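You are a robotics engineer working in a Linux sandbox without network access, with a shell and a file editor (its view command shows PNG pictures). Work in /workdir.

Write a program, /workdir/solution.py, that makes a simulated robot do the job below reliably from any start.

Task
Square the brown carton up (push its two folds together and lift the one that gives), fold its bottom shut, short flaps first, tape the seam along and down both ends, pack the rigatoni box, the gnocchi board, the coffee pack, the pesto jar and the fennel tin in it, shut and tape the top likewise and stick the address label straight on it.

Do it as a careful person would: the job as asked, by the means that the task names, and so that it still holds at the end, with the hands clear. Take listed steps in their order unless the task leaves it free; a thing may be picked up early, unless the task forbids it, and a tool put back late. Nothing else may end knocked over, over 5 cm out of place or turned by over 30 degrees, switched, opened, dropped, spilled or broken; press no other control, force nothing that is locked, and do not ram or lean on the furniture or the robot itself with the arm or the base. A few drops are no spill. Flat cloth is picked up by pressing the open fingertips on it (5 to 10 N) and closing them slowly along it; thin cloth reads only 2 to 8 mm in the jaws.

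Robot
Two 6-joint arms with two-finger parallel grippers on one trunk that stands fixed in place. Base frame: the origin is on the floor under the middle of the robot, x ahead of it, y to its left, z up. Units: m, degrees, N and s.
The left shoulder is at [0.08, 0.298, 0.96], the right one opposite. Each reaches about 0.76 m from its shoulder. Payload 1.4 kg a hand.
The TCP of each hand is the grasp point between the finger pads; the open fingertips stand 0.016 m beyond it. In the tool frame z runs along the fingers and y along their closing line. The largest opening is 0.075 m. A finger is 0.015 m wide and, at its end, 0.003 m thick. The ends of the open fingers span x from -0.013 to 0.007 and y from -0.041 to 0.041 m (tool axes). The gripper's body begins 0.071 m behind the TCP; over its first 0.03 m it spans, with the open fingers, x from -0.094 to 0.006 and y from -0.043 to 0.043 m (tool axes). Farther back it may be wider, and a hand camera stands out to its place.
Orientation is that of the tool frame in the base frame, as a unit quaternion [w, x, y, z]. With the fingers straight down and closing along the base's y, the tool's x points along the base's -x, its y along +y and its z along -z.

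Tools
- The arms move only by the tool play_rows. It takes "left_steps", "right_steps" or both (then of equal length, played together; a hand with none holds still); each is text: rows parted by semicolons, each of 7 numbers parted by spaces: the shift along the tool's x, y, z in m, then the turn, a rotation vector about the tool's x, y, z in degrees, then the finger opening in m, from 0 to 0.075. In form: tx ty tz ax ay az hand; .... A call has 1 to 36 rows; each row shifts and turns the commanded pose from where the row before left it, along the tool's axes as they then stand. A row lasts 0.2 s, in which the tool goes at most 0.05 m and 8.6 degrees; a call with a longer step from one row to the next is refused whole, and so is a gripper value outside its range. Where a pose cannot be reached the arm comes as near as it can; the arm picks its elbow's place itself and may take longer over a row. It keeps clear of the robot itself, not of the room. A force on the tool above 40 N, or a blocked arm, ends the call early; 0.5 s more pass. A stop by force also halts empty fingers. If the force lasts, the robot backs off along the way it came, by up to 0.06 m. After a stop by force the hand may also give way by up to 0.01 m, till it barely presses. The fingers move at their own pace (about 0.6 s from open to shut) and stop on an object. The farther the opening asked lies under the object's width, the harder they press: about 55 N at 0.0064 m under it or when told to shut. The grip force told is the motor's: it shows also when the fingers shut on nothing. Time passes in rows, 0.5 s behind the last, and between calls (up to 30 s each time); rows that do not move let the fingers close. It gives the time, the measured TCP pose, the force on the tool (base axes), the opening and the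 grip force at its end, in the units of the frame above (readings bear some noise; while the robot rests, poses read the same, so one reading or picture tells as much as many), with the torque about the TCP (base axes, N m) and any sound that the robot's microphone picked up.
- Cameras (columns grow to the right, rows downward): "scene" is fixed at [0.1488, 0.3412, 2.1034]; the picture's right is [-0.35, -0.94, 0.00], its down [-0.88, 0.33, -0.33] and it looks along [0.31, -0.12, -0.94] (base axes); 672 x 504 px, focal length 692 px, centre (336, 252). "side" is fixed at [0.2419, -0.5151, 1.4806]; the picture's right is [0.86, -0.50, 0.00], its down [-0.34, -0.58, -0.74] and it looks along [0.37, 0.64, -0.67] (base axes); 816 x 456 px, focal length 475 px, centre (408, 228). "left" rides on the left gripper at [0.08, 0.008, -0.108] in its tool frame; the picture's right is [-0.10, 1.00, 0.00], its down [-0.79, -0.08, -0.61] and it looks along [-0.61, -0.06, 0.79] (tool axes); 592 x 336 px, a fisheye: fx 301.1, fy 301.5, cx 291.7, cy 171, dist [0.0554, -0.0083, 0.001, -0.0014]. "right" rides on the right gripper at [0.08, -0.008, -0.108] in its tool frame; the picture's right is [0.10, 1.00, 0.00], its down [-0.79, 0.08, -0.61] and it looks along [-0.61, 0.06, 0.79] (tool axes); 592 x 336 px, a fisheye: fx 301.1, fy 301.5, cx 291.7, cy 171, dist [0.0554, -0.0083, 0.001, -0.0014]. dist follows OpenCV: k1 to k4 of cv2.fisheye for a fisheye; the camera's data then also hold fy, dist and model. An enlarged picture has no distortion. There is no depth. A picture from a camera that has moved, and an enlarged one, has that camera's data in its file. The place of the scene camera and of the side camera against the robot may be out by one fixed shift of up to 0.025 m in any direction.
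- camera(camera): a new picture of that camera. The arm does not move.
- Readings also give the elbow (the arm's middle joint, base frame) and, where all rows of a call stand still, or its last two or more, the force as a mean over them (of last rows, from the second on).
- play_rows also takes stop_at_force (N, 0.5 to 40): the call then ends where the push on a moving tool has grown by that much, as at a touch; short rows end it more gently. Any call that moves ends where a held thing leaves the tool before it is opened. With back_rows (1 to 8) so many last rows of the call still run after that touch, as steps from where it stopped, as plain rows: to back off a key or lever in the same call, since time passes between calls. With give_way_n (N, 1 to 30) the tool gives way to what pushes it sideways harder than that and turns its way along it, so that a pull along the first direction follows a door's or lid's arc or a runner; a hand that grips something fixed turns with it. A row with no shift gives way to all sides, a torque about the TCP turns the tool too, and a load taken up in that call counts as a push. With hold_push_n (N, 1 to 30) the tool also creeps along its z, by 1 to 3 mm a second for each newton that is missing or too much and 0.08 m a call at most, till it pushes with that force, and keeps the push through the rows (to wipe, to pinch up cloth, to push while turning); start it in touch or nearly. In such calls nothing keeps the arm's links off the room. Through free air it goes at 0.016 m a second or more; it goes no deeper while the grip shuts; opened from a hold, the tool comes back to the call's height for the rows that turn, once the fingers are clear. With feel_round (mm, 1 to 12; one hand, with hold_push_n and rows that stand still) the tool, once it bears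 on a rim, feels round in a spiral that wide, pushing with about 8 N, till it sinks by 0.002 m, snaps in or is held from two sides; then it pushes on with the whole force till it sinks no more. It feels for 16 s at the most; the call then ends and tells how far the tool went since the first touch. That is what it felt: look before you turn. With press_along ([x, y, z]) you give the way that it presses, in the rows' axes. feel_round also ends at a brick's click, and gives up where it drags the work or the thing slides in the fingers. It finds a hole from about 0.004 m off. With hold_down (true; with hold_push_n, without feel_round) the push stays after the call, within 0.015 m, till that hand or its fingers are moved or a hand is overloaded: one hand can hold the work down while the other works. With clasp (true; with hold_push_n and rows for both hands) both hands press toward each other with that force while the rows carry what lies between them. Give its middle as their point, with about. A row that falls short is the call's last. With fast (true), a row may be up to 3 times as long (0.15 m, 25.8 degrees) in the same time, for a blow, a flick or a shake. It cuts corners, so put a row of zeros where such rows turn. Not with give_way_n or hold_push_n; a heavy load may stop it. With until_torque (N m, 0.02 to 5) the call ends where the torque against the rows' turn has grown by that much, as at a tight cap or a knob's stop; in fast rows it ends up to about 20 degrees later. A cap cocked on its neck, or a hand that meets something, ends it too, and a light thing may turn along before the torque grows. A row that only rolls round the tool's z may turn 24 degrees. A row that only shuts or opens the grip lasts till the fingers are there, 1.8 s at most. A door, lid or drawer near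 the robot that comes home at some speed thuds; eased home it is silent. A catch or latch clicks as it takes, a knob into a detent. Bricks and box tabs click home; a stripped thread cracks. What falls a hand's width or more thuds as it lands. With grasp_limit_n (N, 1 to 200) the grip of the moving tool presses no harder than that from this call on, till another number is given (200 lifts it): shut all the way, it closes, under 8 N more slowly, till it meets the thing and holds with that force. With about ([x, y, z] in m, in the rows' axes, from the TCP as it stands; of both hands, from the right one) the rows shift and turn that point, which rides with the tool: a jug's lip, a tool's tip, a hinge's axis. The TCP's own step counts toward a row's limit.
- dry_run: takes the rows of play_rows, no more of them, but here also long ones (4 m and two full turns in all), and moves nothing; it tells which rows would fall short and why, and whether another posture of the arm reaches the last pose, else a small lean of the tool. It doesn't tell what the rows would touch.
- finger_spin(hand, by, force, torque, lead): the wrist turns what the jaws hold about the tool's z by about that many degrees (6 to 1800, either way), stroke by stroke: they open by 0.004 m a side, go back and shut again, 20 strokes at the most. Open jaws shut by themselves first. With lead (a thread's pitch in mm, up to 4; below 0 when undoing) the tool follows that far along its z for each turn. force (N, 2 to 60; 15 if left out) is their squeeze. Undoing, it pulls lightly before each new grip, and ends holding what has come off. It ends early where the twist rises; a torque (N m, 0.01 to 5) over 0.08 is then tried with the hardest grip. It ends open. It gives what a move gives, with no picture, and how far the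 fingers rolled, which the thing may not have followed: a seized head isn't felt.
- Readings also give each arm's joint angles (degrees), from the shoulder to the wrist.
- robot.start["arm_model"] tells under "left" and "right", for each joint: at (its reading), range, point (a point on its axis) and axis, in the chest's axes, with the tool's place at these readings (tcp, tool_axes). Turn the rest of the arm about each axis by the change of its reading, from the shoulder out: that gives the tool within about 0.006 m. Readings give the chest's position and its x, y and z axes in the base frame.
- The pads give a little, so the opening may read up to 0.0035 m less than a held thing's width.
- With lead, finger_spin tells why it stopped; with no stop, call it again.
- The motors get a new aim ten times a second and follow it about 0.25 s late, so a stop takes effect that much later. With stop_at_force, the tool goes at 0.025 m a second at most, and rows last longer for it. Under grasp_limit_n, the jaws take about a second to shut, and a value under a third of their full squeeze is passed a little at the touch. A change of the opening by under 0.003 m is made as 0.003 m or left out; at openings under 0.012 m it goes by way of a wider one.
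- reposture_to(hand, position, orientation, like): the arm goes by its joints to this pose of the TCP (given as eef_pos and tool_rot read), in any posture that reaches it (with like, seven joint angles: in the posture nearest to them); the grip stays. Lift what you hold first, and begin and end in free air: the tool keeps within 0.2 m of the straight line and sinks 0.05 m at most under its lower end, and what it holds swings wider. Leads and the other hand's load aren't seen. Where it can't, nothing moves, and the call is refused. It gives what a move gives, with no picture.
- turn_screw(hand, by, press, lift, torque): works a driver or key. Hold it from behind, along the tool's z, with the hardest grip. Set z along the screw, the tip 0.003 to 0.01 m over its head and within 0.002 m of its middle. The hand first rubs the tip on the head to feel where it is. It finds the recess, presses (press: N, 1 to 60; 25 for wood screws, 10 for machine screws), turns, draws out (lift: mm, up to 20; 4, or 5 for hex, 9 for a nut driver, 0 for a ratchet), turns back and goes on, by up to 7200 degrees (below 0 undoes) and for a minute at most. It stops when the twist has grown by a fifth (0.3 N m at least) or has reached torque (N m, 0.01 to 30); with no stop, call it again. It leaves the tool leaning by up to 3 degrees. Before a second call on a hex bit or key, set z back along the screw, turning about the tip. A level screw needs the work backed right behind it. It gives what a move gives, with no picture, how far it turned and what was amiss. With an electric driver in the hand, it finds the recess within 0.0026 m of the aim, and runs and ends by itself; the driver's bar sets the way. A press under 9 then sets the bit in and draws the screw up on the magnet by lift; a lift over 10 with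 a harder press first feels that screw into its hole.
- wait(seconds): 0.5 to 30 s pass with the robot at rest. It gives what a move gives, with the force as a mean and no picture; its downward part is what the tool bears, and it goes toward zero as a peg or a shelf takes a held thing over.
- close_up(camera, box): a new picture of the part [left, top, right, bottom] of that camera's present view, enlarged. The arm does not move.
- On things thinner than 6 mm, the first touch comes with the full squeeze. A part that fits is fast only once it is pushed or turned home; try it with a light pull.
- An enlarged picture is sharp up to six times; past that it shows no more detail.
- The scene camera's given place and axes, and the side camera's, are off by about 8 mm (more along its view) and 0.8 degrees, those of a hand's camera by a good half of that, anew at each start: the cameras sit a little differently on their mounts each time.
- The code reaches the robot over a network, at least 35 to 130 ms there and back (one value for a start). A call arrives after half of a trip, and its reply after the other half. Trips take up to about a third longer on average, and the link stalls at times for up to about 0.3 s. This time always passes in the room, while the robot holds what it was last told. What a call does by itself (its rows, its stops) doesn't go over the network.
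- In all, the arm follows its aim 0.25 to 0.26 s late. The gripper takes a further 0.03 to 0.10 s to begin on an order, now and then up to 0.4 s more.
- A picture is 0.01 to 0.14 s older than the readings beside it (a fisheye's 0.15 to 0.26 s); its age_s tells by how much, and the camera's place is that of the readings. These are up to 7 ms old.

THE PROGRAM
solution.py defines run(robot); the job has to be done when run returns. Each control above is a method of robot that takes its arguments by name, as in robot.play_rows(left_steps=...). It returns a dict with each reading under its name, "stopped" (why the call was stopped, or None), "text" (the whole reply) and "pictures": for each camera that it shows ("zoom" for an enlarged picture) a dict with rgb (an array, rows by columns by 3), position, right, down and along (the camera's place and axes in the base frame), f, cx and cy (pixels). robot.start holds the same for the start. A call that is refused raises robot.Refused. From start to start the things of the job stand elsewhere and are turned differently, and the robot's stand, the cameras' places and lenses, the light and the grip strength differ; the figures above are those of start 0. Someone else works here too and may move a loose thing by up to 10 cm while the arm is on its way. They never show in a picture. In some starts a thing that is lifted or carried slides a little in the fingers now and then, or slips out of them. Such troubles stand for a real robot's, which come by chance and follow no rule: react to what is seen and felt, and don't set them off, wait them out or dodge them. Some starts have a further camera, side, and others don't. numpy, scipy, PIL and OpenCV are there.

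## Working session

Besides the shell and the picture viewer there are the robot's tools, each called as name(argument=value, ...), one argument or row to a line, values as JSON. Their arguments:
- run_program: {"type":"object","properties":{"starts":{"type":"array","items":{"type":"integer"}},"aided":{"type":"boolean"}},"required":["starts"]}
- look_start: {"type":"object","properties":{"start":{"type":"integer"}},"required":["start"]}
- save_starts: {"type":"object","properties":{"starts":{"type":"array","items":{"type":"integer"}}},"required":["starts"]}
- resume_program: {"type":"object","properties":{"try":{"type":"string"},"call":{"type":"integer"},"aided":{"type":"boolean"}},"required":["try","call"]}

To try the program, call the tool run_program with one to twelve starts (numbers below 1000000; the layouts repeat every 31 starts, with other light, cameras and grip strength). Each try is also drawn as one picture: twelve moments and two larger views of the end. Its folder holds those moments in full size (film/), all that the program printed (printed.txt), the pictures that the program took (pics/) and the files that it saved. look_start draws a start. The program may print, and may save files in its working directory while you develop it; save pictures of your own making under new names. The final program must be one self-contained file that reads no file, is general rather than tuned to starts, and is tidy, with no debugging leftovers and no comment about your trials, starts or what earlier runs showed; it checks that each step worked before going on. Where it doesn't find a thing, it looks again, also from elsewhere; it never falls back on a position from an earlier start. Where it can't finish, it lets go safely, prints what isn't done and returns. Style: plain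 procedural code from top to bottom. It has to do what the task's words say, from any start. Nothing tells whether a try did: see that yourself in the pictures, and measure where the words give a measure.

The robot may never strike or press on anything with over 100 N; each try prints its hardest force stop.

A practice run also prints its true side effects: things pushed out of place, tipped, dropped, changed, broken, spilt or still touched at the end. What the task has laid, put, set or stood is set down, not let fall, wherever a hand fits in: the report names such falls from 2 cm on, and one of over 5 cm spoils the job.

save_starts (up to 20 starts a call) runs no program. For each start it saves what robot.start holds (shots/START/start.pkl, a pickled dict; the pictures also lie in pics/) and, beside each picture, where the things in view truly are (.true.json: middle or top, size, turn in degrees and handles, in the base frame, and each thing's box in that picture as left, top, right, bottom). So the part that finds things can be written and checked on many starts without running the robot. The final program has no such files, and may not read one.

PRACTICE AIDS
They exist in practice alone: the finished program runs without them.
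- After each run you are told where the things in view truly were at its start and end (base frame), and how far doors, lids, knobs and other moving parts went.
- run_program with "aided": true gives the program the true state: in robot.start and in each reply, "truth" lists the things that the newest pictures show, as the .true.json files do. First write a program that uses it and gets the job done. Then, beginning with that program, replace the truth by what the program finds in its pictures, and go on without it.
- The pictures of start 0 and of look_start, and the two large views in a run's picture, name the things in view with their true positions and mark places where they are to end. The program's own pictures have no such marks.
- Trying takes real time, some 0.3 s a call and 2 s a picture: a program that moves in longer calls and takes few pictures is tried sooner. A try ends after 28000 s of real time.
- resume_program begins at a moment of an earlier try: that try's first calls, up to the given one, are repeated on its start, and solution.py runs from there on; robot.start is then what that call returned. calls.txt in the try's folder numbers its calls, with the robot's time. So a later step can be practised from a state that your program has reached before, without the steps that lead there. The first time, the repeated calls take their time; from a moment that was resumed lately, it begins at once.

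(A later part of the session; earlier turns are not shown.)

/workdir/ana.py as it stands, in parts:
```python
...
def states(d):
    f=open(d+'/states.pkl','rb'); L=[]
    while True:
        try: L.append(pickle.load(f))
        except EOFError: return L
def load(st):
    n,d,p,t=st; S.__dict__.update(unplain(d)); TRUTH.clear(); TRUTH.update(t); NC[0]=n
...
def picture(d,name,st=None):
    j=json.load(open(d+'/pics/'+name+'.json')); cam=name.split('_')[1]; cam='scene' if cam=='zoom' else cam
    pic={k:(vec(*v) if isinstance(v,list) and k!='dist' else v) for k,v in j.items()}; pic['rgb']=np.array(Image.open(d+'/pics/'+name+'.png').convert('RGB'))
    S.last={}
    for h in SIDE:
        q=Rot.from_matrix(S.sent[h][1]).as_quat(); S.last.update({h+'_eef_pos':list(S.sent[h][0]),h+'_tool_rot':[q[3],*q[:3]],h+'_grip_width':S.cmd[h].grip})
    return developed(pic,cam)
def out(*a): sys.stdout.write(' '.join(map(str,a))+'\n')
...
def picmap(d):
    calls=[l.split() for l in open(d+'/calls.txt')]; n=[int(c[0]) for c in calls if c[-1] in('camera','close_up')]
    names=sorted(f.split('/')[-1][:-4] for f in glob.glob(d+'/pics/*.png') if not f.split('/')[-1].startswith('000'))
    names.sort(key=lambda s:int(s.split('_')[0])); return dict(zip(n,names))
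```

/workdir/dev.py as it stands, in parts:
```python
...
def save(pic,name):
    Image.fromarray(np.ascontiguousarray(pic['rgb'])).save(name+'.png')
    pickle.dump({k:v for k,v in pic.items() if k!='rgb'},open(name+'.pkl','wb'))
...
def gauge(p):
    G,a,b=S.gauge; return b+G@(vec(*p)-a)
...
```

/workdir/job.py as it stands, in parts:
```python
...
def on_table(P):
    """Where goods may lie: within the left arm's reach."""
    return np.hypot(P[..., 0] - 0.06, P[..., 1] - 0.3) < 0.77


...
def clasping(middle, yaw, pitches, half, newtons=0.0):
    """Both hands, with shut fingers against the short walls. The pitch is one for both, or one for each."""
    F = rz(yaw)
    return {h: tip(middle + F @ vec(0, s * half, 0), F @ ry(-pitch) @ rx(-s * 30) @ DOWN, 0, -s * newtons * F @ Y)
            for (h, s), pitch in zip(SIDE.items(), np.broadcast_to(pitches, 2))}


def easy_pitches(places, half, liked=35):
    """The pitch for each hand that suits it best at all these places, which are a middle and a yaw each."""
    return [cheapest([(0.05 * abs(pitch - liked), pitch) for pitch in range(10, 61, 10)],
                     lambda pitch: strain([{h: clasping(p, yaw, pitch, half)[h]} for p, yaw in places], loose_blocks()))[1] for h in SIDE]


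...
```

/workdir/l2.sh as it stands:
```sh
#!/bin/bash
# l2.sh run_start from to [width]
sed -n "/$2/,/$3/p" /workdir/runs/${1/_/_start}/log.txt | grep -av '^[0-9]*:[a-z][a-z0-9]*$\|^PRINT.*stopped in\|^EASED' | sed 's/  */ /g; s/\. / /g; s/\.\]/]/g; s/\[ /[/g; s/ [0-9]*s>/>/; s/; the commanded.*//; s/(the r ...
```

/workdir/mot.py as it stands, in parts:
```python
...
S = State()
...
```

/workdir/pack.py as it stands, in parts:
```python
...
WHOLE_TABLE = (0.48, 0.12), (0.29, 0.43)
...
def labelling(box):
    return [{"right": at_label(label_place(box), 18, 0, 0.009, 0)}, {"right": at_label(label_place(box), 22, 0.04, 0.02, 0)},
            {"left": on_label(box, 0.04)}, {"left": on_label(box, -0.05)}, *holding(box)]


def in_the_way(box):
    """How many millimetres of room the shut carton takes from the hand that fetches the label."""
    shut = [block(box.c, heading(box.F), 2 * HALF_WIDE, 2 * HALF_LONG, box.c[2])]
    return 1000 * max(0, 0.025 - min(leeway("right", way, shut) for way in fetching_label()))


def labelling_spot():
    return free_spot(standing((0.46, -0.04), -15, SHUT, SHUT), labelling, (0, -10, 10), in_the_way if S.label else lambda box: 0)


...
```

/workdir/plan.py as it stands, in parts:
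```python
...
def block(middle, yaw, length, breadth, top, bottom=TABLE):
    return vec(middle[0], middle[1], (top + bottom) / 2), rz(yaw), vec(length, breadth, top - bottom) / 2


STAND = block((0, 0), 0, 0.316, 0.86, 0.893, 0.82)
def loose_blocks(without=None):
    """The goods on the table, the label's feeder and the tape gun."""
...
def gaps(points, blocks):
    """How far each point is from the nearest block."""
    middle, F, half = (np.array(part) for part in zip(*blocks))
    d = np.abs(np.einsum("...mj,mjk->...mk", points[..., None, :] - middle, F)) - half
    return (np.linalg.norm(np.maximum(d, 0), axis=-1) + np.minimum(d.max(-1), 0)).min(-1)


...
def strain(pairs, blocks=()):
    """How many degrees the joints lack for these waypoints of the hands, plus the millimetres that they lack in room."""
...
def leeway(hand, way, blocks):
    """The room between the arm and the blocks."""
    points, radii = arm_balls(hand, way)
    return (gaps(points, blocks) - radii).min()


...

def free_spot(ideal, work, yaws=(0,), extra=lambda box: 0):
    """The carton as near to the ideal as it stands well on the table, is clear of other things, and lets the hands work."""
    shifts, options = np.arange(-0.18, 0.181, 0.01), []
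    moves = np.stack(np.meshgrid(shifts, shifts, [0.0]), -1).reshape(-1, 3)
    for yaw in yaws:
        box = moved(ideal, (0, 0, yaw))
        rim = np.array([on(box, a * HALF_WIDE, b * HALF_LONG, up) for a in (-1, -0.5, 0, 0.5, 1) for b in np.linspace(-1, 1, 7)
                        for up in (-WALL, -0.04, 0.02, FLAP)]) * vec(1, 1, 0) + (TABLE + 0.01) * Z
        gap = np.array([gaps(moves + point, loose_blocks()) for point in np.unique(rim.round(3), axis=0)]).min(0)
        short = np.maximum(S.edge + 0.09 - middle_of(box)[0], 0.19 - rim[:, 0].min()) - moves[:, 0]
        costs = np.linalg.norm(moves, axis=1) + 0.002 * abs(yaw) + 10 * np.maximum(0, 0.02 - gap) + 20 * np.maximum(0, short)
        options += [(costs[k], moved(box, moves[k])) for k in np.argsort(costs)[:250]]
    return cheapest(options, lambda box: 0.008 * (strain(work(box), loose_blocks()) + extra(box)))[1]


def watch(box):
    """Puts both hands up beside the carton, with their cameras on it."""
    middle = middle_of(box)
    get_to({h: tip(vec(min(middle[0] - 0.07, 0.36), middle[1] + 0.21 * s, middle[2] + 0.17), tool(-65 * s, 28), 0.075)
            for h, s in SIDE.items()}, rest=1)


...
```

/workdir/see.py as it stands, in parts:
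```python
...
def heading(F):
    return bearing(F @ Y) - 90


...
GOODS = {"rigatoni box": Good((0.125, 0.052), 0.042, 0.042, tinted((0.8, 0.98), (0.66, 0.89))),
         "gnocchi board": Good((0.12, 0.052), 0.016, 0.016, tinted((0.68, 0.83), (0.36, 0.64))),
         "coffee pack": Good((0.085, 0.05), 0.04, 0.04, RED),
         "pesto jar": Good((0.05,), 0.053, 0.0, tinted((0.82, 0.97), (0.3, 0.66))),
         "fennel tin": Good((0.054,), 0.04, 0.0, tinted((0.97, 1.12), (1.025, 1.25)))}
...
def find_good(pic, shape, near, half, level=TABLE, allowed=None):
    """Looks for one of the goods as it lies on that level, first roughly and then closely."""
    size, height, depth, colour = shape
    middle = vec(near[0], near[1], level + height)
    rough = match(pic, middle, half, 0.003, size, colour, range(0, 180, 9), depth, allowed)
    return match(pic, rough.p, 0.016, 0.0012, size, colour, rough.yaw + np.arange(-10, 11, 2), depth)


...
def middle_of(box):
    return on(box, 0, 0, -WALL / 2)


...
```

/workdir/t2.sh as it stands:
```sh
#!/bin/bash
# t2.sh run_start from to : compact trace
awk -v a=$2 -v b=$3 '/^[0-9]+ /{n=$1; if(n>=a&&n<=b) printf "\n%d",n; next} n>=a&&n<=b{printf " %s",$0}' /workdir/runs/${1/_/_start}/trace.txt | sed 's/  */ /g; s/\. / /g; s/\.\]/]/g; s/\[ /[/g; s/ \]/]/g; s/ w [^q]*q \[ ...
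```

View /workdir/v/m.png

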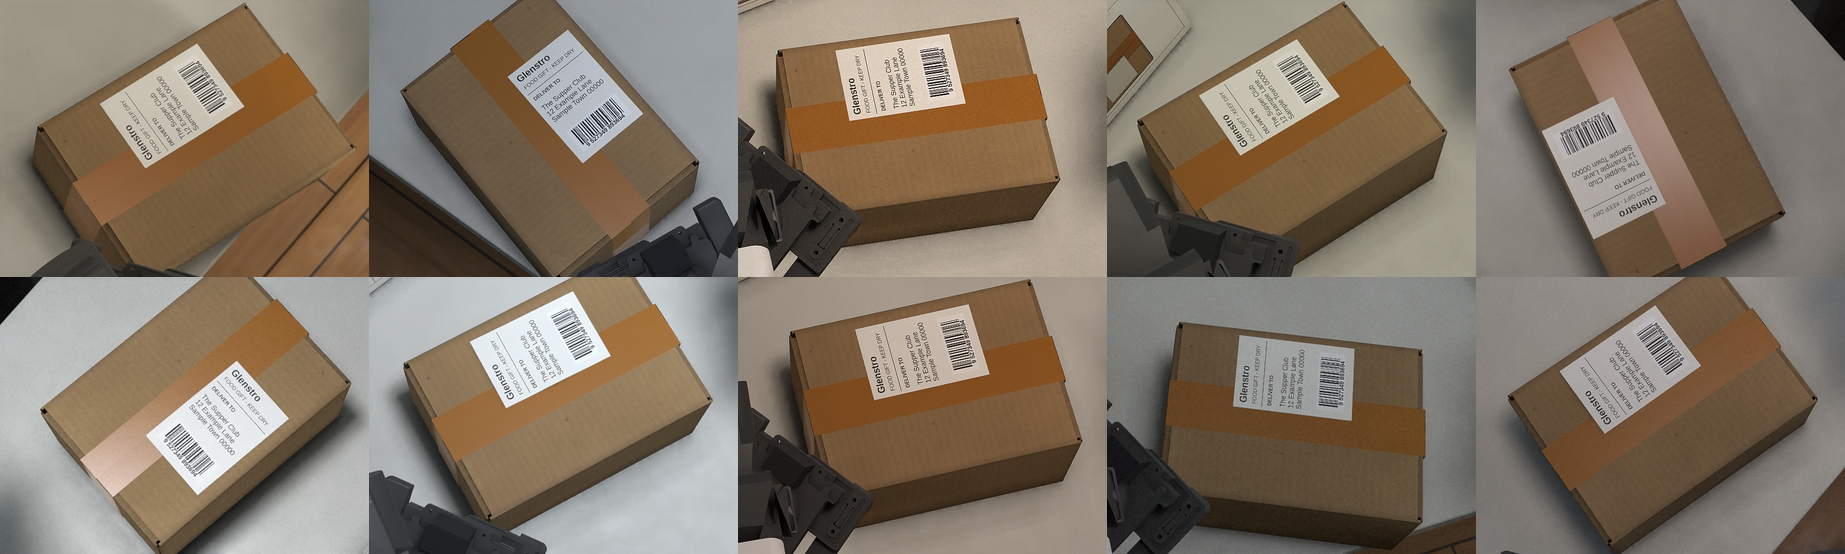

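```bash
cd /workdir; cat pack.py
```

```text
Grasp = namedtuple("Grasp", "tilt offset twist lean", defaults=(0.0, 0.0, 0.0))
WHOLE_TABLE = (0.48, 0.12), (0.29, 0.43)


def is_long(name):
    return len(GOODS[name].size) > 1


def grasp_height(name, grasp):
    """How high above the foot of one of the goods the TCP goes."""
    return max(0.6 * S.shapes[name].height, 0.016 * cos(grasp.tilt) + 0.0075 * abs(sin(grasp.tilt)) + 0.04 * abs(sin(grasp.lean)))


def round_good(name, at, grasp, back=0.0):
    """The open hand round one of the goods, or drawn back from there. The fingers are tilted toward its yaw."""
    R = rz(at.yaw + grasp.twist) @ rx(grasp.lean) @ ry(-grasp.tilt) @ DOWN
    return Way(vec(*at.p[:2], TABLE + grasp_height(name, grasp)) + grasp.offset * rz(at.yaw) @ X - back * R @ Z, R, 0.075)


def packing_grasp(name):
    return Grasp(0, 0.02) if is_long(name) else Grasp(35)


def fetching_grasps(name):
    """Grasps for the left hand, each with a cost for how awkward it is."""
    length, low = GOODS[name].size[0], GOODS[name].height < 0.02
    tilts = (-30, -15, 0, 15, 30, 40, 44 if low else 50)
    if not is_long(name):
        return [(0.1 * abs(tilt - 20), Grasp(tilt)) for tilt in tilts] + [(6, Grasp(50, -0.01))]
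    return [(0.1 * abs(tilt - 10) + 10 * abs(part) + 0.2 * abs(twist) + 0.25 * abs(lean), Grasp(tilt, part * length, twist, lean))
            for tilt in tilts for part in (0, -0.2, 0.2, -0.36) for twist in (0, 10, -10, 20, -20)
            for lean in ((0, 8, -8) if low else (0, 10, -10, 20, -20))]


def hindrance(hand, name, at, grasp):
    blocks = [*S.around, *room_blocks()[2:], *loose_blocks(name)]
    return strain([{hand: round_good(name, at, grasp, back)} for back in (0, 0.07)], blocks)


def best_grasp(hand, name, at, grasps):
    """Gives what hinders the best grasp, the thing with the yaw along which it is taken, and that grasp."""
    outward = bearing(at.p - vec(0.06, 0.3 * SIDE[hand], 0))
    if len(S.shapes[name].size) == 1:
        yaws = outward + np.arange(-120, 121, 20)
    else:
        yaws = at.yaw + np.arange(0, 360, 180 if is_long(name) else 90)
    at, grasp = cheapest([(cost + 0.02 * abs(wrap(yaw - outward)), (at._replace(yaw=yaw), grasp)) for yaw in yaws for cost, grasp in grasps],
                         lambda choice: 2 * hindrance(hand, name, *choice))[1]
    return hindrance(hand, name, at, grasp), at, grasp


def handover_spot(box, name, at, grasp):
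    """A free place beside the carton where the left hand can set the thing down and the right hand can take it, after its cost."""
    def extra(spot):
        cost = 3000 * max(0, 0.01 + GOODS[name].size[0] / 2 - gaps(spot.p, S.around + loose_blocks(name)))
        cost += hindrance("left", name, spot, grasp._replace(twist=0, lean=0)) if cost < 60 else 0
        return cost + sum(best_grasp("right", name, spot._replace(p=spot.p + slip), [(0, packing_grasp(name))])[0] if cost < 60 else 500
                          for slip in (vec(0.008, 0.008, 0), vec(0, -0.008, 0)))

    spots = [Find(vec(x, box.c[1] + HALF_LONG + y, at.p[2]), yaw, 0) for x in np.arange(max(0.3, S.edge + 0.055), 0.49, 0.02)
             for y in np.arange(0.07, 0.2, 0.02) for yaw in range(-160, 121, 20)]
    return cheapest([(20 * np.linalg.norm(spot.p - vec(0.38, 0.05, at.p[2])) + 30 * max(0, S.edge + 0.11 - spot.p[0])
                      + 0.02 * abs(spot.yaw + 20), spot) for spot in spots], extra)


def in_slot(box, name, far, level, up=0.0, grip=None):
    """The right hand with one of the goods in the carton: long ones on the right, round ones on the left, in two rows."""
    grasp, lean = packing_grasp(name), 20 * far
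    height = CARD + level + grasp_height(name, grasp) * cos(lean) + 0.026 * sin(lean)
    return Way(on(box, 0.037 if far else -0.021, -0.006 if is_long(name) else 0.066, height - WALL + up),
               box.F @ ry(-lean) @ tool(90, grasp.tilt), grip)


def packing(box):
    return [{"right": in_slot(box, name, far, 0, up)} for name in ("coffee pack", "pesto jar") for far in (0, 1) for up in (0, 0.22)]


def packing_spot():
    return free_spot(standing((0.43, -0.17), 0, lower=SHUT), lambda at: packing(at) + holding(at))


def next_slot(name):
    """Whether it goes into the far row, and on what level. The board shares a row with one of the other long things."""
    before = [other for other in S.packed if is_long(other) == is_long(name)]
    if len(before) == 2 or before == ["gnocchi board"]:
        return len(before) == 1, 0 if before[0] == "gnocchi board" and len(before) == 2 else GOODS[before[-1]].height
    return not before, 0


def last_seen(name):
    return [at.p for other, at in S.goods.items() if other == name]


def note_good(name, found, shape):
    S.goods[name], S.shapes[name] = found, shape
    log(versus(name, found, 1), 'toppled' * (shape is not GOODS[name])) if versus(name, found, 1) else None
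    widen_bounds()


def spot_good(pic, name):
    """Notes where the picture shows one of the goods on the table, by its colour and outline."""
    for near, half in [(p, 0.12) for p in last_seen(name)] + [WHOLE_TABLE]:
        found = find_good(pic, GOODS[name], near, half, allowed=lambda P: on_table(P) & (gaps(P, S.around) > 0.01))
        if found.score > 1.3:
            note_good(name, found, GOODS[name])
            return True
    return False


def spot_outline(pic, name, handled):
    """Like spot_good, for one whose colour is lost in glare. One that was handled may also have toppled or rolled far."""
    def apart(P):
        return on_table(P) & (gaps(P, S.around + loose_blocks(name)) > 0.02) & (P[..., 0] > S.edge + 0.015)

    shapes = [GOODS[name], GOODS[name]._replace(colour=unlike_table)] + ([TOPPLED[name]] if handled and name in TOPPLED else [])
    searches = [(p, half, enough) for p in last_seen(name) for half, enough in ((0.015, 0.8), (0.12, 1.05))]
    for near, half, enough in searches + [(*WHOLE_TABLE, 1.1)] * bool(handled):
        finds = [find_good(pic, shape, near, half, allowed=apart) for shape in shapes]
        best = np.argmax([found.score for found in finds])
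        if finds[best].score > enough:
            note_good(name, finds[best], TOPPLED[name] if best == 2 else GOODS[name])
            return True
    return False


def lies_inside(box, name):
    pic = snap("scene", box.c, 0.2)
    return max(find_good(pic, S.shapes[name], box.c, (0.07, 0.1), TABLE + level).score for level in (CARD, 0.04)) > 1.1


def search_table(name, handled):
    """Looks for one of the goods with the left hand's camera, and with the scene camera past the arm's new place."""
    for target in last_seen(name) + [vec(x, y, TABLE) for x, y in ((0.42, 0.28), (0.55, 0.12))]:
        pics = look_at("left", target, 0.36, (-60, -30, 0), S.around), snap("scene")
        if any(spot_good(pic, name) for pic in pics) or any(spot_outline(pic, name, handled) for pic in pics):
            return True
    return False


def find_goods(box, errands):
    """Gives the goods that are seen on the table, and notes those that have slipped into the carton."""
    go_to_rest()
    pic, names = snap("scene"), [name for name in GOODS if name not in S.packed]
    seen = [name for name in names if spot_good(pic, name)]
    for name in names:
        if name in seen:
            continue
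        if name == S.carried and lies_inside(box, name):
            S.packed.append(name)
            del S.goods[name]
        elif spot_outline(pic, name, errands[name]) or search_table(name, errands[name]):
            seen.append(name)
    go_to_rest()
    return seen


def take_good(hand, name, at, grasp):
    """Goes to one of the goods, makes sure that it still lies there, and grips it."""
    over = round_good(name, at, grasp, 0.07)
    travel({hand: raised(over, max(0.03, (1.0 if hand == "right" else 0.92) - over.p[2]))})
    play({hand: [over]}, rest=1)
    seen = find_good(snap(hand), S.shapes[name], at.p, 0.03)
    along, across, _ = (seen.p - at.p) @ rz(at.yaw)
    log(hand[0], name[:3], '%.1f/%.0f/%.0f' % (seen.score, 1000 * along, 1000 * across))
    if seen.score < 0.55 or abs(across) > 0.018 or abs(along) > 0.026:
        doubt(at.p, name)
    else:
        at = at._replace(p=at.p + np.clip(across, -0.01, 0.01) * rz(at.yaw) @ Y)
    play({hand: [round_good(name, at, grasp, back) for back in (0.05, 0)]}, step=0.012, rest=1)
    if pose(hand)[0][2] > S.cmd[hand].p[2] + 0.01:
        raise Stopped("the fingers did not get round the " + name)
    play({hand: [S.cmd[hand]._replace(grip=0)]}, rest=1, grasp_limit_n=18)
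    if width(hand) < 0.03:
        raise Stopped("the %s is not in the jaws" % name)
    S.load[hand], S.sources[hand] = (1.0, ZERO), S.cmd[hand]


def let_go(hand, opening):
    unload(hand)
    play({hand: [S.cmd[hand]._replace(grip=opening)]}, rest=2, grasp_limit_n=200)


def hand_over(box, name, at, grasp):
    """The left hand brings one of the goods to where the right hand can take it."""
    level, spot = grasp._replace(twist=0, lean=0), handover_spot(box, name, at, grasp)[1]
    take_good("left", name, at, grasp)
    start, end = S.cmd["left"], round_good(name, spot, level)._replace(grip=0)
    play({"left": [raised(start, 0.03)]}, step=0.015)
    inward = (start.p - vec(0.06, 0.3, start.p[2])) / (start.p[0] - 0.06)
    clear = raised(start, 0.03)._replace(p=start.p + 0.03 * Z - max(0, start.p[0] + 0.12 - S.bounds[0]) * inward)
    blocks = loose_blocks(name)
    path = [blend(S.cmd["left"], clear, t) for t in (0.5, 1)] + swing_path("left", raised(end, 0.03), clear)
    if blocks and any(leeway("left", way, blocks) < 0.01 or gaps(way.p * vec(1, 1, 0) + TABLE * Z, blocks) < 0.11 for way in path[:-1]):
        path = [raised(way, 0.05) for way in [S.cmd["left"], *path]]
    play({"left": path + [raised(end, 0.015)]}, step=0.025, swing=6)
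    play({"left": [raised(end, -0.003)]}, step=0.008, rest=1)
    S.goods[name] = spot
    let_go("left", 0.075)
    play({"left": [drawn_back(S.cmd["left"], 0.05), raised(drawn_back(S.cmd["left"], 0.06), 0.12)]})


def hooking(name, at, pulled=0.0, up=0.0):
    """The shut left fingers, leaning over the far edge of one of the goods."""
    outward = bearing(at.p - vec(0.06, 0.3, 0))
    across = rz(at.yaw) @ Y * np.sign(cos(at.yaw + 90 - outward))
    along = -rz(at.yaw) @ X * np.sign(cos(at.yaw - outward))
    edge = at.p + 0.026 * across + 0.015 * along if is_long(name) else at.p + 0.026 * rz(outward) @ X
    return tip(edge + (0.014 - pulled) * rz(outward) @ X + (up - 0.003) * Z, tool(outward, 50), 0)


def draw_nearer(name):
    at = S.goods[name]
    travel({"left": hooking(name, at, 0.05, 0.12)})
    play({"left": [hooking(name, at, 0, 0.03)]})
    play({"left": [hooking(name, at), hooking(name, at, 0.08)]}, step=0.01)
    peek('hooked', c=at.p, half=0.2)
    play({"left": [hooking(name, at, 0.07, 0.02), hooking(name, at, 0.1, 0.15)]})
    S.goods[name] = at._replace(p=at.p - 0.06 * unit((at.p - vec(0.06, 0.3, 0)) * vec(1, 1, 0)))


def stow(box, name, at, grasp):
    """The right hand takes one of the goods and sets it down in the carton."""
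    take_good("right", name, at, grasp)
    S.carried, (far, level) = name, next_slot(name)
    start, high = S.cmd["right"], box.c[2] + FLAP + 0.055
    end = in_slot(box, name, far, level)
    play({"right": [raised(start, 0.02)]}, step=0.012)
    play({"right": [raised(start, high - start.p[2])]})
    play({"right": swing_path("right", raised(end, high - end.p[2]))}, step=0.025, swing=6, rest=1)
    play({"right": [raised(end, 0.03)]}, step=0.018)
    play({"right": [raised(end, -0.002)]}, step=0.008, rest=1)
    log('in', ((pose("right")[0] - end.p) * 1000).round(0))
    if pose("right")[0][2] > end.p[2] + 0.02:
        raise Stopped("the %s did not get down into the carton" % name)
    S.packed.append(name)
    del S.goods[name]
    let_go("right", min(0.075, width("right") + 0.014))
    play({"right": [raised(end, 0.05), raised(end, high - end.p[2])]}, step=0.02)


def pack_goods(box):
    """Packs the goods, the nearest first. Each move begins with a new look."""
    errands, S.carried = dict.fromkeys(GOODS, 0), None
    while len(S.packed) < len(GOODS):
        seen = [name for name in find_goods(box, errands) if errands[name] < 8]
        if len(S.packed) == len(GOODS):
            break
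        need(seen, "not packed: " + ", ".join(name for name in GOODS if name not in S.packed))
        again = fit_carton([snap("scene", middle_of(box), 0.25)], box)
        if again.support < 0.4 or np.linalg.norm(again.box.c - box.c) > 0.007 or abs(heading(again.box.F) - heading(box.F)) > 2.5:
            box = locate(box).box
            box = bring_carton(box, packing_spot())
            go_to_rest()
        board_waits = not any(map(is_long, S.packed)) and not errands["gnocchi board"]
        seen.sort(key=lambda name: np.linalg.norm(S.goods[name].p - vec(0.06, 0.3, 0)) + 0.3 * (name == "gnocchi board" and board_waits))
        plans = {name: best_grasp("right", name, S.goods[name], [(0, packing_grasp(name))]) for name in seen}
        name = next((name for name in seen if plans[name][0] < 3 + 4 * errands[name] and not (name == "gnocchi board" and board_waits)), None)
        if name:
            tried(stow, box, name, *plans[name][1:])
        else:
            plans = {name: best_grasp("left", name, S.goods[name], fetching_grasps(name)) for name in seen}
            cost, name = cheapest([(max(3, plans[name][0]), name) for name in seen],
                                  lambda name: max(0, handover_spot(box, name, *plans[name][1:])[0] - 8))
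            log('plan', name[:3], '%.0f %.0f' % (plans[name][0], cost)) if cost > 3 else None
            if plans[name][0] > 6 and errands[name] < 3 and strain([{"left": hooking(name, S.goods[name])}]) < 25:
                tried(draw_nearer, name)
            else:
                tried(hand_over, box, name, *plans[name][1:])
        errands[name] += 1
    return locate(box).box


def at_label(at, dip, back=0.0, up=0.0, grip=0.03):
    """The right hand, lying flat, with the near end of the label between its fingertips."""
    return tip(at.p - (0.045 + back) * rz(at.yaw) @ X + up * Z, tool(at.yaw, 90 - dip, 90), grip)


def label_place(box):
    return Find(on(box, 0.041, 0, CARD), heading(box.F) + 90, 0)


def on_label(box, along, up=0.0, newtons=0.0, across=0.0, grip=0.0):
    return tip(on(box, 0.041 + across, along, CARD + 0.004 + up), box.F @ tool(0, 42), grip, -newtons * Z)


def fetching_label(back=0.0):
    dip = next((dip for dip in range(5, 40, 5) if to_spare("right", at_label(S.label, dip, 0.03)) > 2), 40)
    return [at_label(S.label, dip + 20, 0.07, 0.1), at_label(S.label, dip + 5, 0.04), at_label(S.label, dip, back),
            at_label(S.label, dip + 5, 0.03, 0.012, None), at_label(S.label, dip + 15, 0.08, 0.1, None)]


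def labelling(box):
    return [{"right": at_label(label_place(box), 18, 0, 0.009, 0)}, {"right": at_label(label_place(box), 22, 0.04, 0.02, 0)},
            {"left": on_label(box, 0.04)}, {"left": on_label(box, -0.05)}, *holding(box)]


def in_the_way(box):
    """How many millimetres of room the shut carton takes from the hand that fetches the label."""
    shut = [block(box.c, heading(box.F), 2 * HALF_WIDE, 2 * HALF_LONG, box.c[2])]
    return 1000 * max(0, 0.025 - min(leeway("right", way, shut) for way in fetching_label()))


def labelling_spot():
    return free_spot(standing((0.46, -0.04), -15, SHUT, SHUT), labelling, (0, -10, 10), in_the_way if S.label else lambda box: 0)


def look_for_label():
    """Finds the label on its feeder with the scene camera or, failing that, with the right hand's."""
    go_to_rest()
    rough = find_label(snap("scene"), (0.65, -0.3), (0.22, 0.22), LABEL_LEVEL)
    found = find_label(snap("scene", rough.p, 0.15), rough.p, 0.02, LABEL_LEVEL)
    near = S.label.p if S.label else vec(S.edge + 0.45, -0.27, LABEL_LEVEL)
    for shift in (0, 0.1, -0.1):
        log('label', versus('address label', found))
        if found.score > 1.3:
            break
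        found = find_label(look_at("right", near + shift * Y, 0.27, (-30, 0, 30), S.around), near + shift * Y, 0.12, LABEL_LEVEL)
    need(found.score > 1.3, "the label was not found")
    return found


def take_label(back):
    """Pinches the label's free end, so much nearer to its edge than usual, and peels it off the feeder."""
    high, before, there, off, away = fetching_label(back)
    travel({"right": high})
    play({"right": [before]}, step=0.02, rest=1)
    seen = find_label(snap("scene", S.label.p, 0.15), S.label.p, 0.03, LABEL_LEVEL)
    log('still %.2f %.0f' % (seen.score, 1000 * np.linalg.norm(seen.p - S.label.p)))
    if seen.score < 0.9 or np.linalg.norm(seen.p - S.label.p) > 0.008:
        doubt(S.label.p, "label")
    play({"right": [there]}, step=0.008, rest=1)
    play({"right": [there._replace(grip=0)]}, rest=3, grasp_limit_n=200)
    log('label w', width("right"))
    peek('pinch', c=S.label.p, half=0.2)
    if width("right") > 0.002:
        play({"right": [there, before]}, step=0.012)
        raise Stopped("the jaws have caught the label's feeder")
    play({"right": [off, away]}, step=0.01, rest=1)
    left = find_label(snap("scene", S.label.p, 0.15), S.label.p, 0.01, LABEL_LEVEL)
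    log('left %.2f' % left.score)
    peek('taken', c=S.label.p, half=0.25)
    if left.score > 1.2:
        raise Stopped("the label is still on its feeder")


def dab(box, along, across=0.0, grip=0.0):
    """Waypoints that lift the left fingers off the label and press them on it at another place."""
    here = S.cmd["left"]
    return [here._replace(push=ZERO), raised(here, 0.012)] + [on_label(box, along, up, push, across, grip) for up, push in ((0.012, 0), (0, 0), (0, 10))]


def stick_label(box):
    """Lays the label's far end on the flap, lowers the rest, and presses it on with the left hand."""
    at = label_place(box)
    play({"right": swing_path("right", at_label(at, 18, -0.02, 0.11, None)), "left": swing_path("left", on_label(box, 0.12, 0.1))}, step=0.02, swing=5, rest=2)
    peek('label0', c=at.p, half=0.2)
    play({"right": [at_label(at, 18, 0.102 * (cos(slope) - 1), 0.102 * sin(slope), None) for slope in (42, 32, 22, 12, 5)]}, step=0.008, rest=1)
    peek('label1', c=at.p, half=0.2)
    play({"left": [on_label(box, 0.035, 0.03)]})
    for along in (0.035, 0.005):
        play({"left": dab(box, along)}, step=0.008, rest=1)
    peek('label2', c=at.p, half=0.2)
    play({"right": [at_label(at, 18, 0, 0.011, 0.008), at_label(at, 20, 0.03, 0.012, 0.008)]}, step=0.006, rest=1)
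    peek('label3', c=at.p, half=0.2)
    play({"right": [at_label(at, 35, 0.1, 0.08, 0.008)]})
    for place in ((-0.025, 0, 0), (-0.048, 0, 0), (0, 0.024, 0.075), (0, -0.024, 0.075)):
        play({"left": dab(box, *place)}, step=0.012, rest=1)
    play({"left": [on_label(box, 0, up, 0, -0.024, 0.075) for up in (0, 0.12)]}, step=0.02)


def put_label_on(box):
    for back in (0, 0, 0.005, -0.005, 0.008):
        S.label = look_for_label()
        box = bring_carton(locate(box).box, labelling_spot())
        mark('label')
        if tried(take_label, back):
            tried(stick_label, box)
            break
    at = label_place(locate(box).box)
    inspect(box, 'end')
    go_to_rest()
    found = find_label(snap("scene", at.p, 0.15), at.p, 0.05, at.p[2])
    log('stuck %.2f' % found.score, ((found.p - at.p) @ box.F * 1000).round(0), '%.1f' % wrap(found.yaw - at.yaw))
    need(found.score > 1.2 and abs(wrap(2 * (found.yaw - at.yaw))) < 20, "the label is not seen straight on the carton")


def run(robot):
    begin(robot)
    steps = [("squaring the carton up", square_up), ("standing it bottom up", stand_on_flaps), ("folding the bottom", fold_flaps),
             ("taping the bottom", tape_bottom), ("turning it over", turn_upright), ("packing", pack_goods),
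             ("folding the top", fold_flaps), ("taping the top", tape_top), ("sticking the label on", put_label_on)]
    try:
        box = study_carton()
        survey(box)
        while steps:
            S.box = box
            mark('s%d' % (9 - len(steps)))
            box = steps[0][1](box)
            del steps[0]
    except (Unfinished, Stopped, ValueError, robot.Refused) as why:
        print("Not done (%s): %s." % (why, ", ".join(name for name, _ in steps)))
        log(*[f.name for f in traceback.extract_tb(why.__traceback__)][1:5])
        with suppress(robot.Refused):
            back_off()
    with suppress(Stopped, robot.Refused):
        go_to_rest()
```

```bash
cd /workdir; python3 - <<'E'
from PIL import Image
ims=[]
for s in (62,63,68,69,70,73):
    for h in 'lr':
        im=Image.open('runs/063_start%d/end_%s.png'%(s,h)).convert('RGB').crop((170,0,430,200)).resize((312,240)); ims.append(im)
W=Image.new('RGB',(312*6,480))
for k,im in enumerate(ims): W.paste(im,(312*(k//2),240*(k%2)))
W.save('v/m.png')
E
```

```text
(no output)
```

View /workdir/v/m.png

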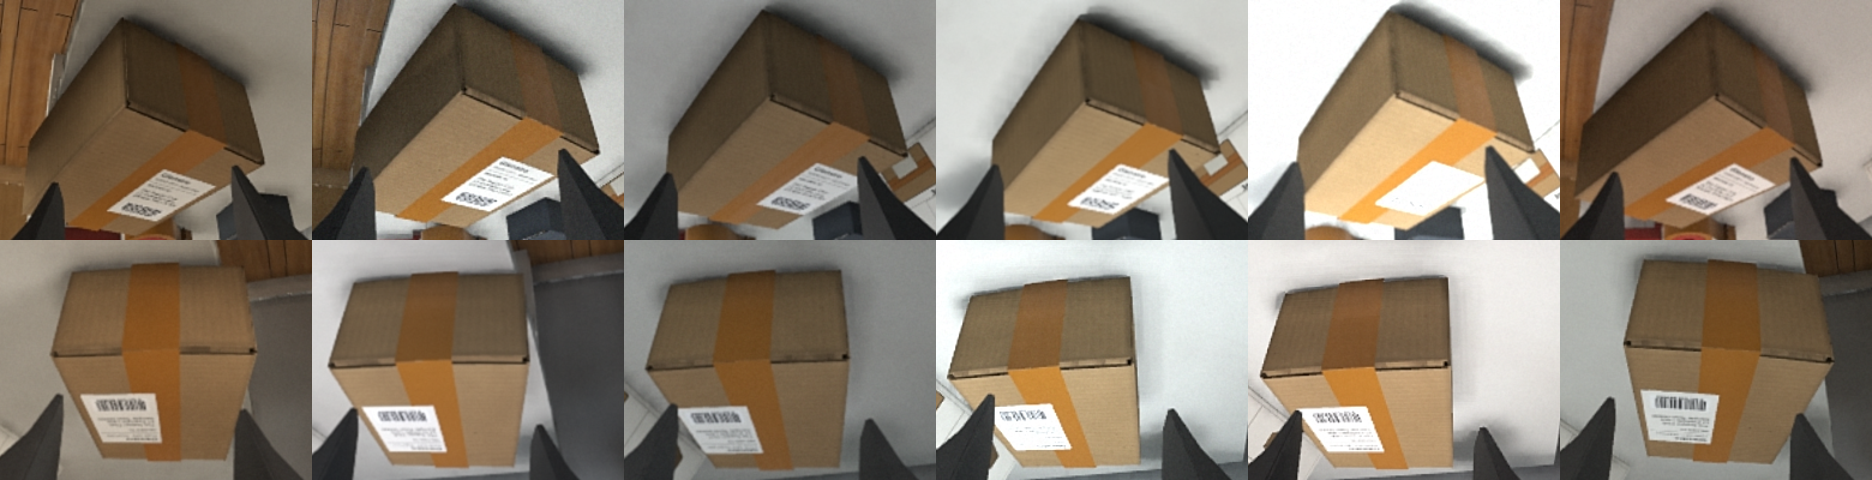

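```bash
cd /workdir; export OMP_NUM_THREADS=1 OPENBLAS_NUM_THREADS=1; cat > vsur.py <<'E'
exec(open('ana.py').read())
import os
for d in sorted(glob.glob('runs/06[123]_*')):
    if not os.path.exists(d+'/mark_s0.pkl'): continue
    st=pickle.load(open(d+'/mark_s0.pkl','rb')); load(st); pm=picmap(d)
    zoom=max(n for n in pm if n<=st[0] and 'zoom' in pm[n]); n=min(k for k in pm if k>zoom)
    pic=picture(d,pm[n]); box=S.box; flat=[block(middle_of(box), heading(box.F), 0.28, 0.41, 1.0)]; S.around=flat
    s=''
    for name in GOODS:
        t=TRUTH.get(name); tp=t and gauge(t['centre'])
        f=find_good(pic, GOODS[name], (0.48, 0.15), (0.29, 0.4), allowed=lambda P: on_table(P) & (gaps(P, flat) > 0.015))
        e=np.linalg.norm((f.p-tp)[:2])*1000 if t else -1
        if f.score<1.3 or e>12:
            apart=lambda P: on_table(P) & (gaps(P, S.around + loose_blocks(name)) > 0.02) & (P[..., 0] > S.edge + 0.015)
            g=find_good(pic, GOODS[name]._replace(colour=unlike_table), *WHOLE_TABLE, allowed=apart)
            s+=' | %s %.2f e%.0f -> %.2f e%.0f'%(name[:3],f.score,e,g.score,np.linalg.norm((g.p-tp)[:2])*1000 if t else -1)
    out(d[5:],pm[n],s)
E
timeout 550 python3 vsur.py
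```

```text
061_start1 059_scene 
061_start10 060_scene 
061_start11 059_scene 
061_start12 059_scene  | pes 0.95 e317 -> 1.16 e4
061_start13 059_scene  | rig 0.73 e295 -> 1.38 e297
061_start15 060_scene 
061_start17 059_scene 
061_start2 058_scene 
061_start4 059_scene 
061_start6 059_scene 
061_start8 059_scene  | cof 0.90 e1 -> 1.25 e112
062_start33 059_scene 
062_start49 059_scene 
062_start50 060_scene 
062_start51 059_scene 
062_start52 060_scene 
062_start54 059_scene 
062_start55 058_scene 
062_start56 059_scene 
062_start57 059_scene 
062_start58 059_scene  | rig 1.20 e1 -> 1.29 e329
062_start60 059_scene 
062_start61 059_scene 
063_start62 059_scene 
063_start63 059_scene 
063_start65 059_scene 
063_start66 058_scene 
063_start67 059_scene 
063_start68 059_scene 
063_start69 059_scene 
063_start70 059_scene 
063_start71 060_scene 
063_start72 059_scene  | cof 0.76 e1 -> 1.22 e1
063_start73 059_scene 
063_start74 059_scene 
```

```bash
cd /workdir; ./l2.sh 063_73 '<turn1' END 1400; ./t2.sh 063_73 576 596 200; grep -a -A3 '^580 ' runs/063_start73/trace.txt | cut -c1-420; grep -a -A3 '^586 ' runs/063_start73/trace.txt | cut -c1-420
```

```text
<turn1 491>|gun 1.44 0.43|gun 0.89 1.49|gun 0.87 1.50|gun 0.47 0.28|gun 1.62 1.32|handle 1.24 [1 -7] -2.0 18.0|edge 11|up [-3 15 24]|on [-3 30 23]|sunk 4|end [-1 -3 -6]|over [-4 6 -18]|far wall [-4 -1 -21]|!! 542 heard: snap, rip, snap|cut 52 -2|gun 1.43 1.11|back [101 94] -50.0|gun 1.43 1.09|gun 1.65 1.37|handle 1.18 [-0 -8] -4.0 20.0|gun 1.44 1.09|gun 0.93 1.49|back [-8 4] 8.0|L574 45,-12/49 s0.77|!! 580 right hand out of reach, approached as far as the arm can: row 4 (row 4: the arm would meet the robot's|581:STOP btf=90 ftf=90 lbf=90 ltf=90 rbf=90 rtf=90 rw=90|PRINT 581 out of reach|!! 586 right hand out of reach, approached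 as far as the arm can: row 2 (row 2: the arm would meet the robot's|587:STOP bbf=90 btf=90 fbf=90 ftf=90 rbf=90 rtf=90 rw=90|!! 588 right hand out of reach, approached as far as the arm can: row 1 (row 1: the arm would meet the robot's|589:STOP bbf=90 btf=90 fbf=90 ftf=90 rbf=90 rtf=90 rw=90|!! 590 right hand out of reach, approached as far as the arm can: row 1 (row 1: the arm would meet the robot's|591:STOP bbf=90 btf=90 fbf=90 ftf=90 rbf=90 rtf=90 rw=90|L597 40,2/-24 s0.80 off [-58 140]|marks [29 29 30] [9 8 8 8] [43 43 40 39]|<s8 601>|label add 1.80 e[2 -0] 90|L608 40,2/-24 s0.78|<label 608>|still 1.81 0|label w 0.00|left 0.33|L637 40,2/-24 s0.73|stuck 1.95 [1 5 0] -0.9|END 642 1202.0
576 l [.345 -.023 .814] e [2 3 4] ff [0 0 0] F [-1 0 2] r [.563 -.214 .814] e [1 -4 0] ff [0 0 0] F [9 -1 -2]
577 l [.36 -.037 .814] e [1 1 7] ff [8 -7 0] F [-7 9 -1] r [.547 -.2 .814] e [-3 -1 1] ff [-8 7 0] F [11 -6 1]
578 l [.442 .122 .814] e [-5 -1 4] ff [-5 -10 0] F [-2 6 -1] r [.338 -.102 .814] e [6 -2 2] ff [5 10 0] F [1 -7 -2]
579 l [.442 .122 .812] e [-4 -1 6] ff [-5 -10 0] F [-2 7 3] r [.338 -.102 .812] e [5 -2 3] ff [5 10 0] F [-3 -8 4]
580 l [.453 .146 .814] e [-6 -14 4] ff [0 0 0] F [-6 -1 1] r [.327 -.126 .814] e [9 14 -2] ff [0 0 0] F [2 2 -2]  ["right hand out of reach, approached as far as the arm can: row 4 (row 4: the arm wou
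583 l [.447 .132 .818] e [0 0 -1] ff [0 0 0] F [1 0 0]
584 l [.435 .177 1.002] e [1 1 0] ff [0 0 0] F [-2 -1 -3]
585 r [.336 -.112 .812] e [0 -1 0] ff [0 0 0] F [0 0 0]
586 r [.335 -.112 .951] e [0 -1 -139] ff [0 0 0] F [0 2 -3]  ["right hand out of reach, approached as far as the arm can: row 2 (row 2: the arm would meet the robot's body; short by .013 m and .0 degr
588 r [.314 -.119 .971] e [22 6 -159] ff [0 0 0] F [1 2 -2]  ["right hand out of reach, approached as far as the arm can: row 1 (row 1: the arm would meet the robot's body; short by .009 m and .0 degr
590 r [.286 -.128 .998] e [50 14 -186] ff [0 0 0] F [1 1 -2]  ["right hand out of reach, approached as far as the arm can: row 1 (row 1: the arm would meet the robot's body; short by .014 m and .0 deg
592 l [.36 .092 .969] e [-2 0 -1] ff [0 0 0] F [3 -1 2] r [.36 -.328 .969] e [1 1 2] ff [0 0 0] F [-1 2 -1]
580 play_rows t=1109.8 real=6.5 {}
    l cmd [0.453 0.146 0.814] err [ -6. -14.   4.] rot [ 0. -0.  0.] ff [0. 0. 0.] F [-6. -1.  1.] w 0.0000 q [10.0, 31.5, 0.0, 106.1, 20.5, 52.3, -18.5]
    r cmd [ 0.327 -0.126  0.814] err [ 9. 14. -2.] rot [-0.  0.  0.] ff [0. 0. 0.] F [ 2.  2. -2.] w 0.0000 q [39.3, 1.5, 0.0, 158.3, -27.1, 106.8, 43.1]
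    !! None ["right hand out of reach, approached as far as the arm can: row 4 (row 4: the arm would meet the robot's body; short by 0.004 m and 0.0 degrees)"]
586 play_rows t=1119.2 real=5.8 {}
    r cmd [ 0.335 -0.112  0.951] err [   0.   -1. -139.] rot [ 0.  0. -0.] ff [0. 0. 0.] F [ 0.  2. -3.] w 0.0149 q [38.9, 1.4, 0.0, 158.4, -27.0, 106.5, 43.0]
    !! None ["right hand out of reach, approached as far as the arm can: row 2 (row 2: the arm would meet the robot's body; short by 0.013 m and 0.0 degrees)"]
587 close_up t=1119.2 real=1.3 {'camera': 'side', 'box': [201, 205, 600, 428]}
```

```bash
cd /workdir; export OMP_NUM_THREADS=1 OPENBLAS_NUM_THREADS=1; ./t2.sh 063_73 545 553 150;  ./t2.sh 063_73 562 567 150; cat > /tmp/ls.py <<'E'
exec(open('ana.py').read().replace("np.argsort(costs)[:250]","XX"))
import time,inspect as I
code=open('plan.py').read(); code=code[code.index('def free_spot'):code.index('def watch')]
for d in ['runs/063_start73','runs/063_start62','runs/063_start65','runs/063_start72'][:2]:
    st=[s for s in states(d) if s[0]<=570][-1]; load(st)
    for N in (250,900):
        exec(code.replace('[:250]','[:%d]'%N)); t=time.time(); b=labelling_spot()
        pl=(middle_of(b)+0.015*Z,heading(b.F)); w=clasping(*pl,easy_pitches([pl],0.14),0.15)['right']
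        out(d,N,middle_of(b).round(2),heading(b.F),'strain %.0f way %.0f stand %.0f'%(strain(labelling(b),loose_blocks()),in_the_way(b),1000*leeway('right',w,[STAND])),easy_pitches([pl],0.14),'%.0fs'%(time.time()-t))
E
python3 /tmp/ls.py
```

```text
545 r [.414 -.082 .954] e [-2 -8 -2] ff [0 0 0] F [-3 -2 -9]
546 r [.608 -.279 1.009] e [1 1 2] ff [0 0 0] F [10 -5 -1]
547 r [.642 -.375 .809] e [5 -2 6] ff [0 0 0] F [-1 0 -2]
548 r [.642 -.375 .769] e [10 1 19] ff [0 0 0] F [-3 2 1]
549 r [.44 -.395 .75] e [5 -6 0] ff [0 0 0] F [-4 2 1]
550 r [.44 -.395 .97] e [3 -5 0] ff [0 0 0] F [0 1 -3]
551 l [.176 .284 .99] e [3 1 5] ff [0 0 0] F [1 2 2] r [.176 -.284 .99] e [4 -5 3] ff [0 0 0] F [0 0 2]
562 r [.652 -.333 1.009] e [5 0 5] ff [0 0 0] F [-2 2 -8]
563 r [.646 -.373 .809] e [3 -2 5] ff [0 0 0] F [0 1 -3]
564 r [.646 -.373 .769] e [3 -5 5] ff [0 0 0] F [0 0 -2]
565 r [.44 -.395 .75] e [3 -6 2] ff [0 0 0] F [-2 2 2]
566 r [.44 -.395 .97] e [4 -5 -1] ff [0 0 0] F [-1 0 -2]
567 r [.176 -.284 .99] e [4 -6 2] ff [0 0 0] F [-1 -1 -2]
runs/063_start73 250 [0.39 0.01 0.8 ] -25.0 strain 0 way 0 stand 31 [30, 10] 3s
runs/063_start73 900 [0.37 0.   0.8 ] -15.0 strain 0 way 0 stand 39 [30, 10] 3s
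runs/063_start62 250 [0.42 0.01 0.8 ] -15.0 strain 0 way 0 stand 64 [30, 30] 1s
runs/063_start62 900 [0.42 0.01 0.8 ] -15.0 strain 0 way 0 stand 64 [30, 30] 1s
```

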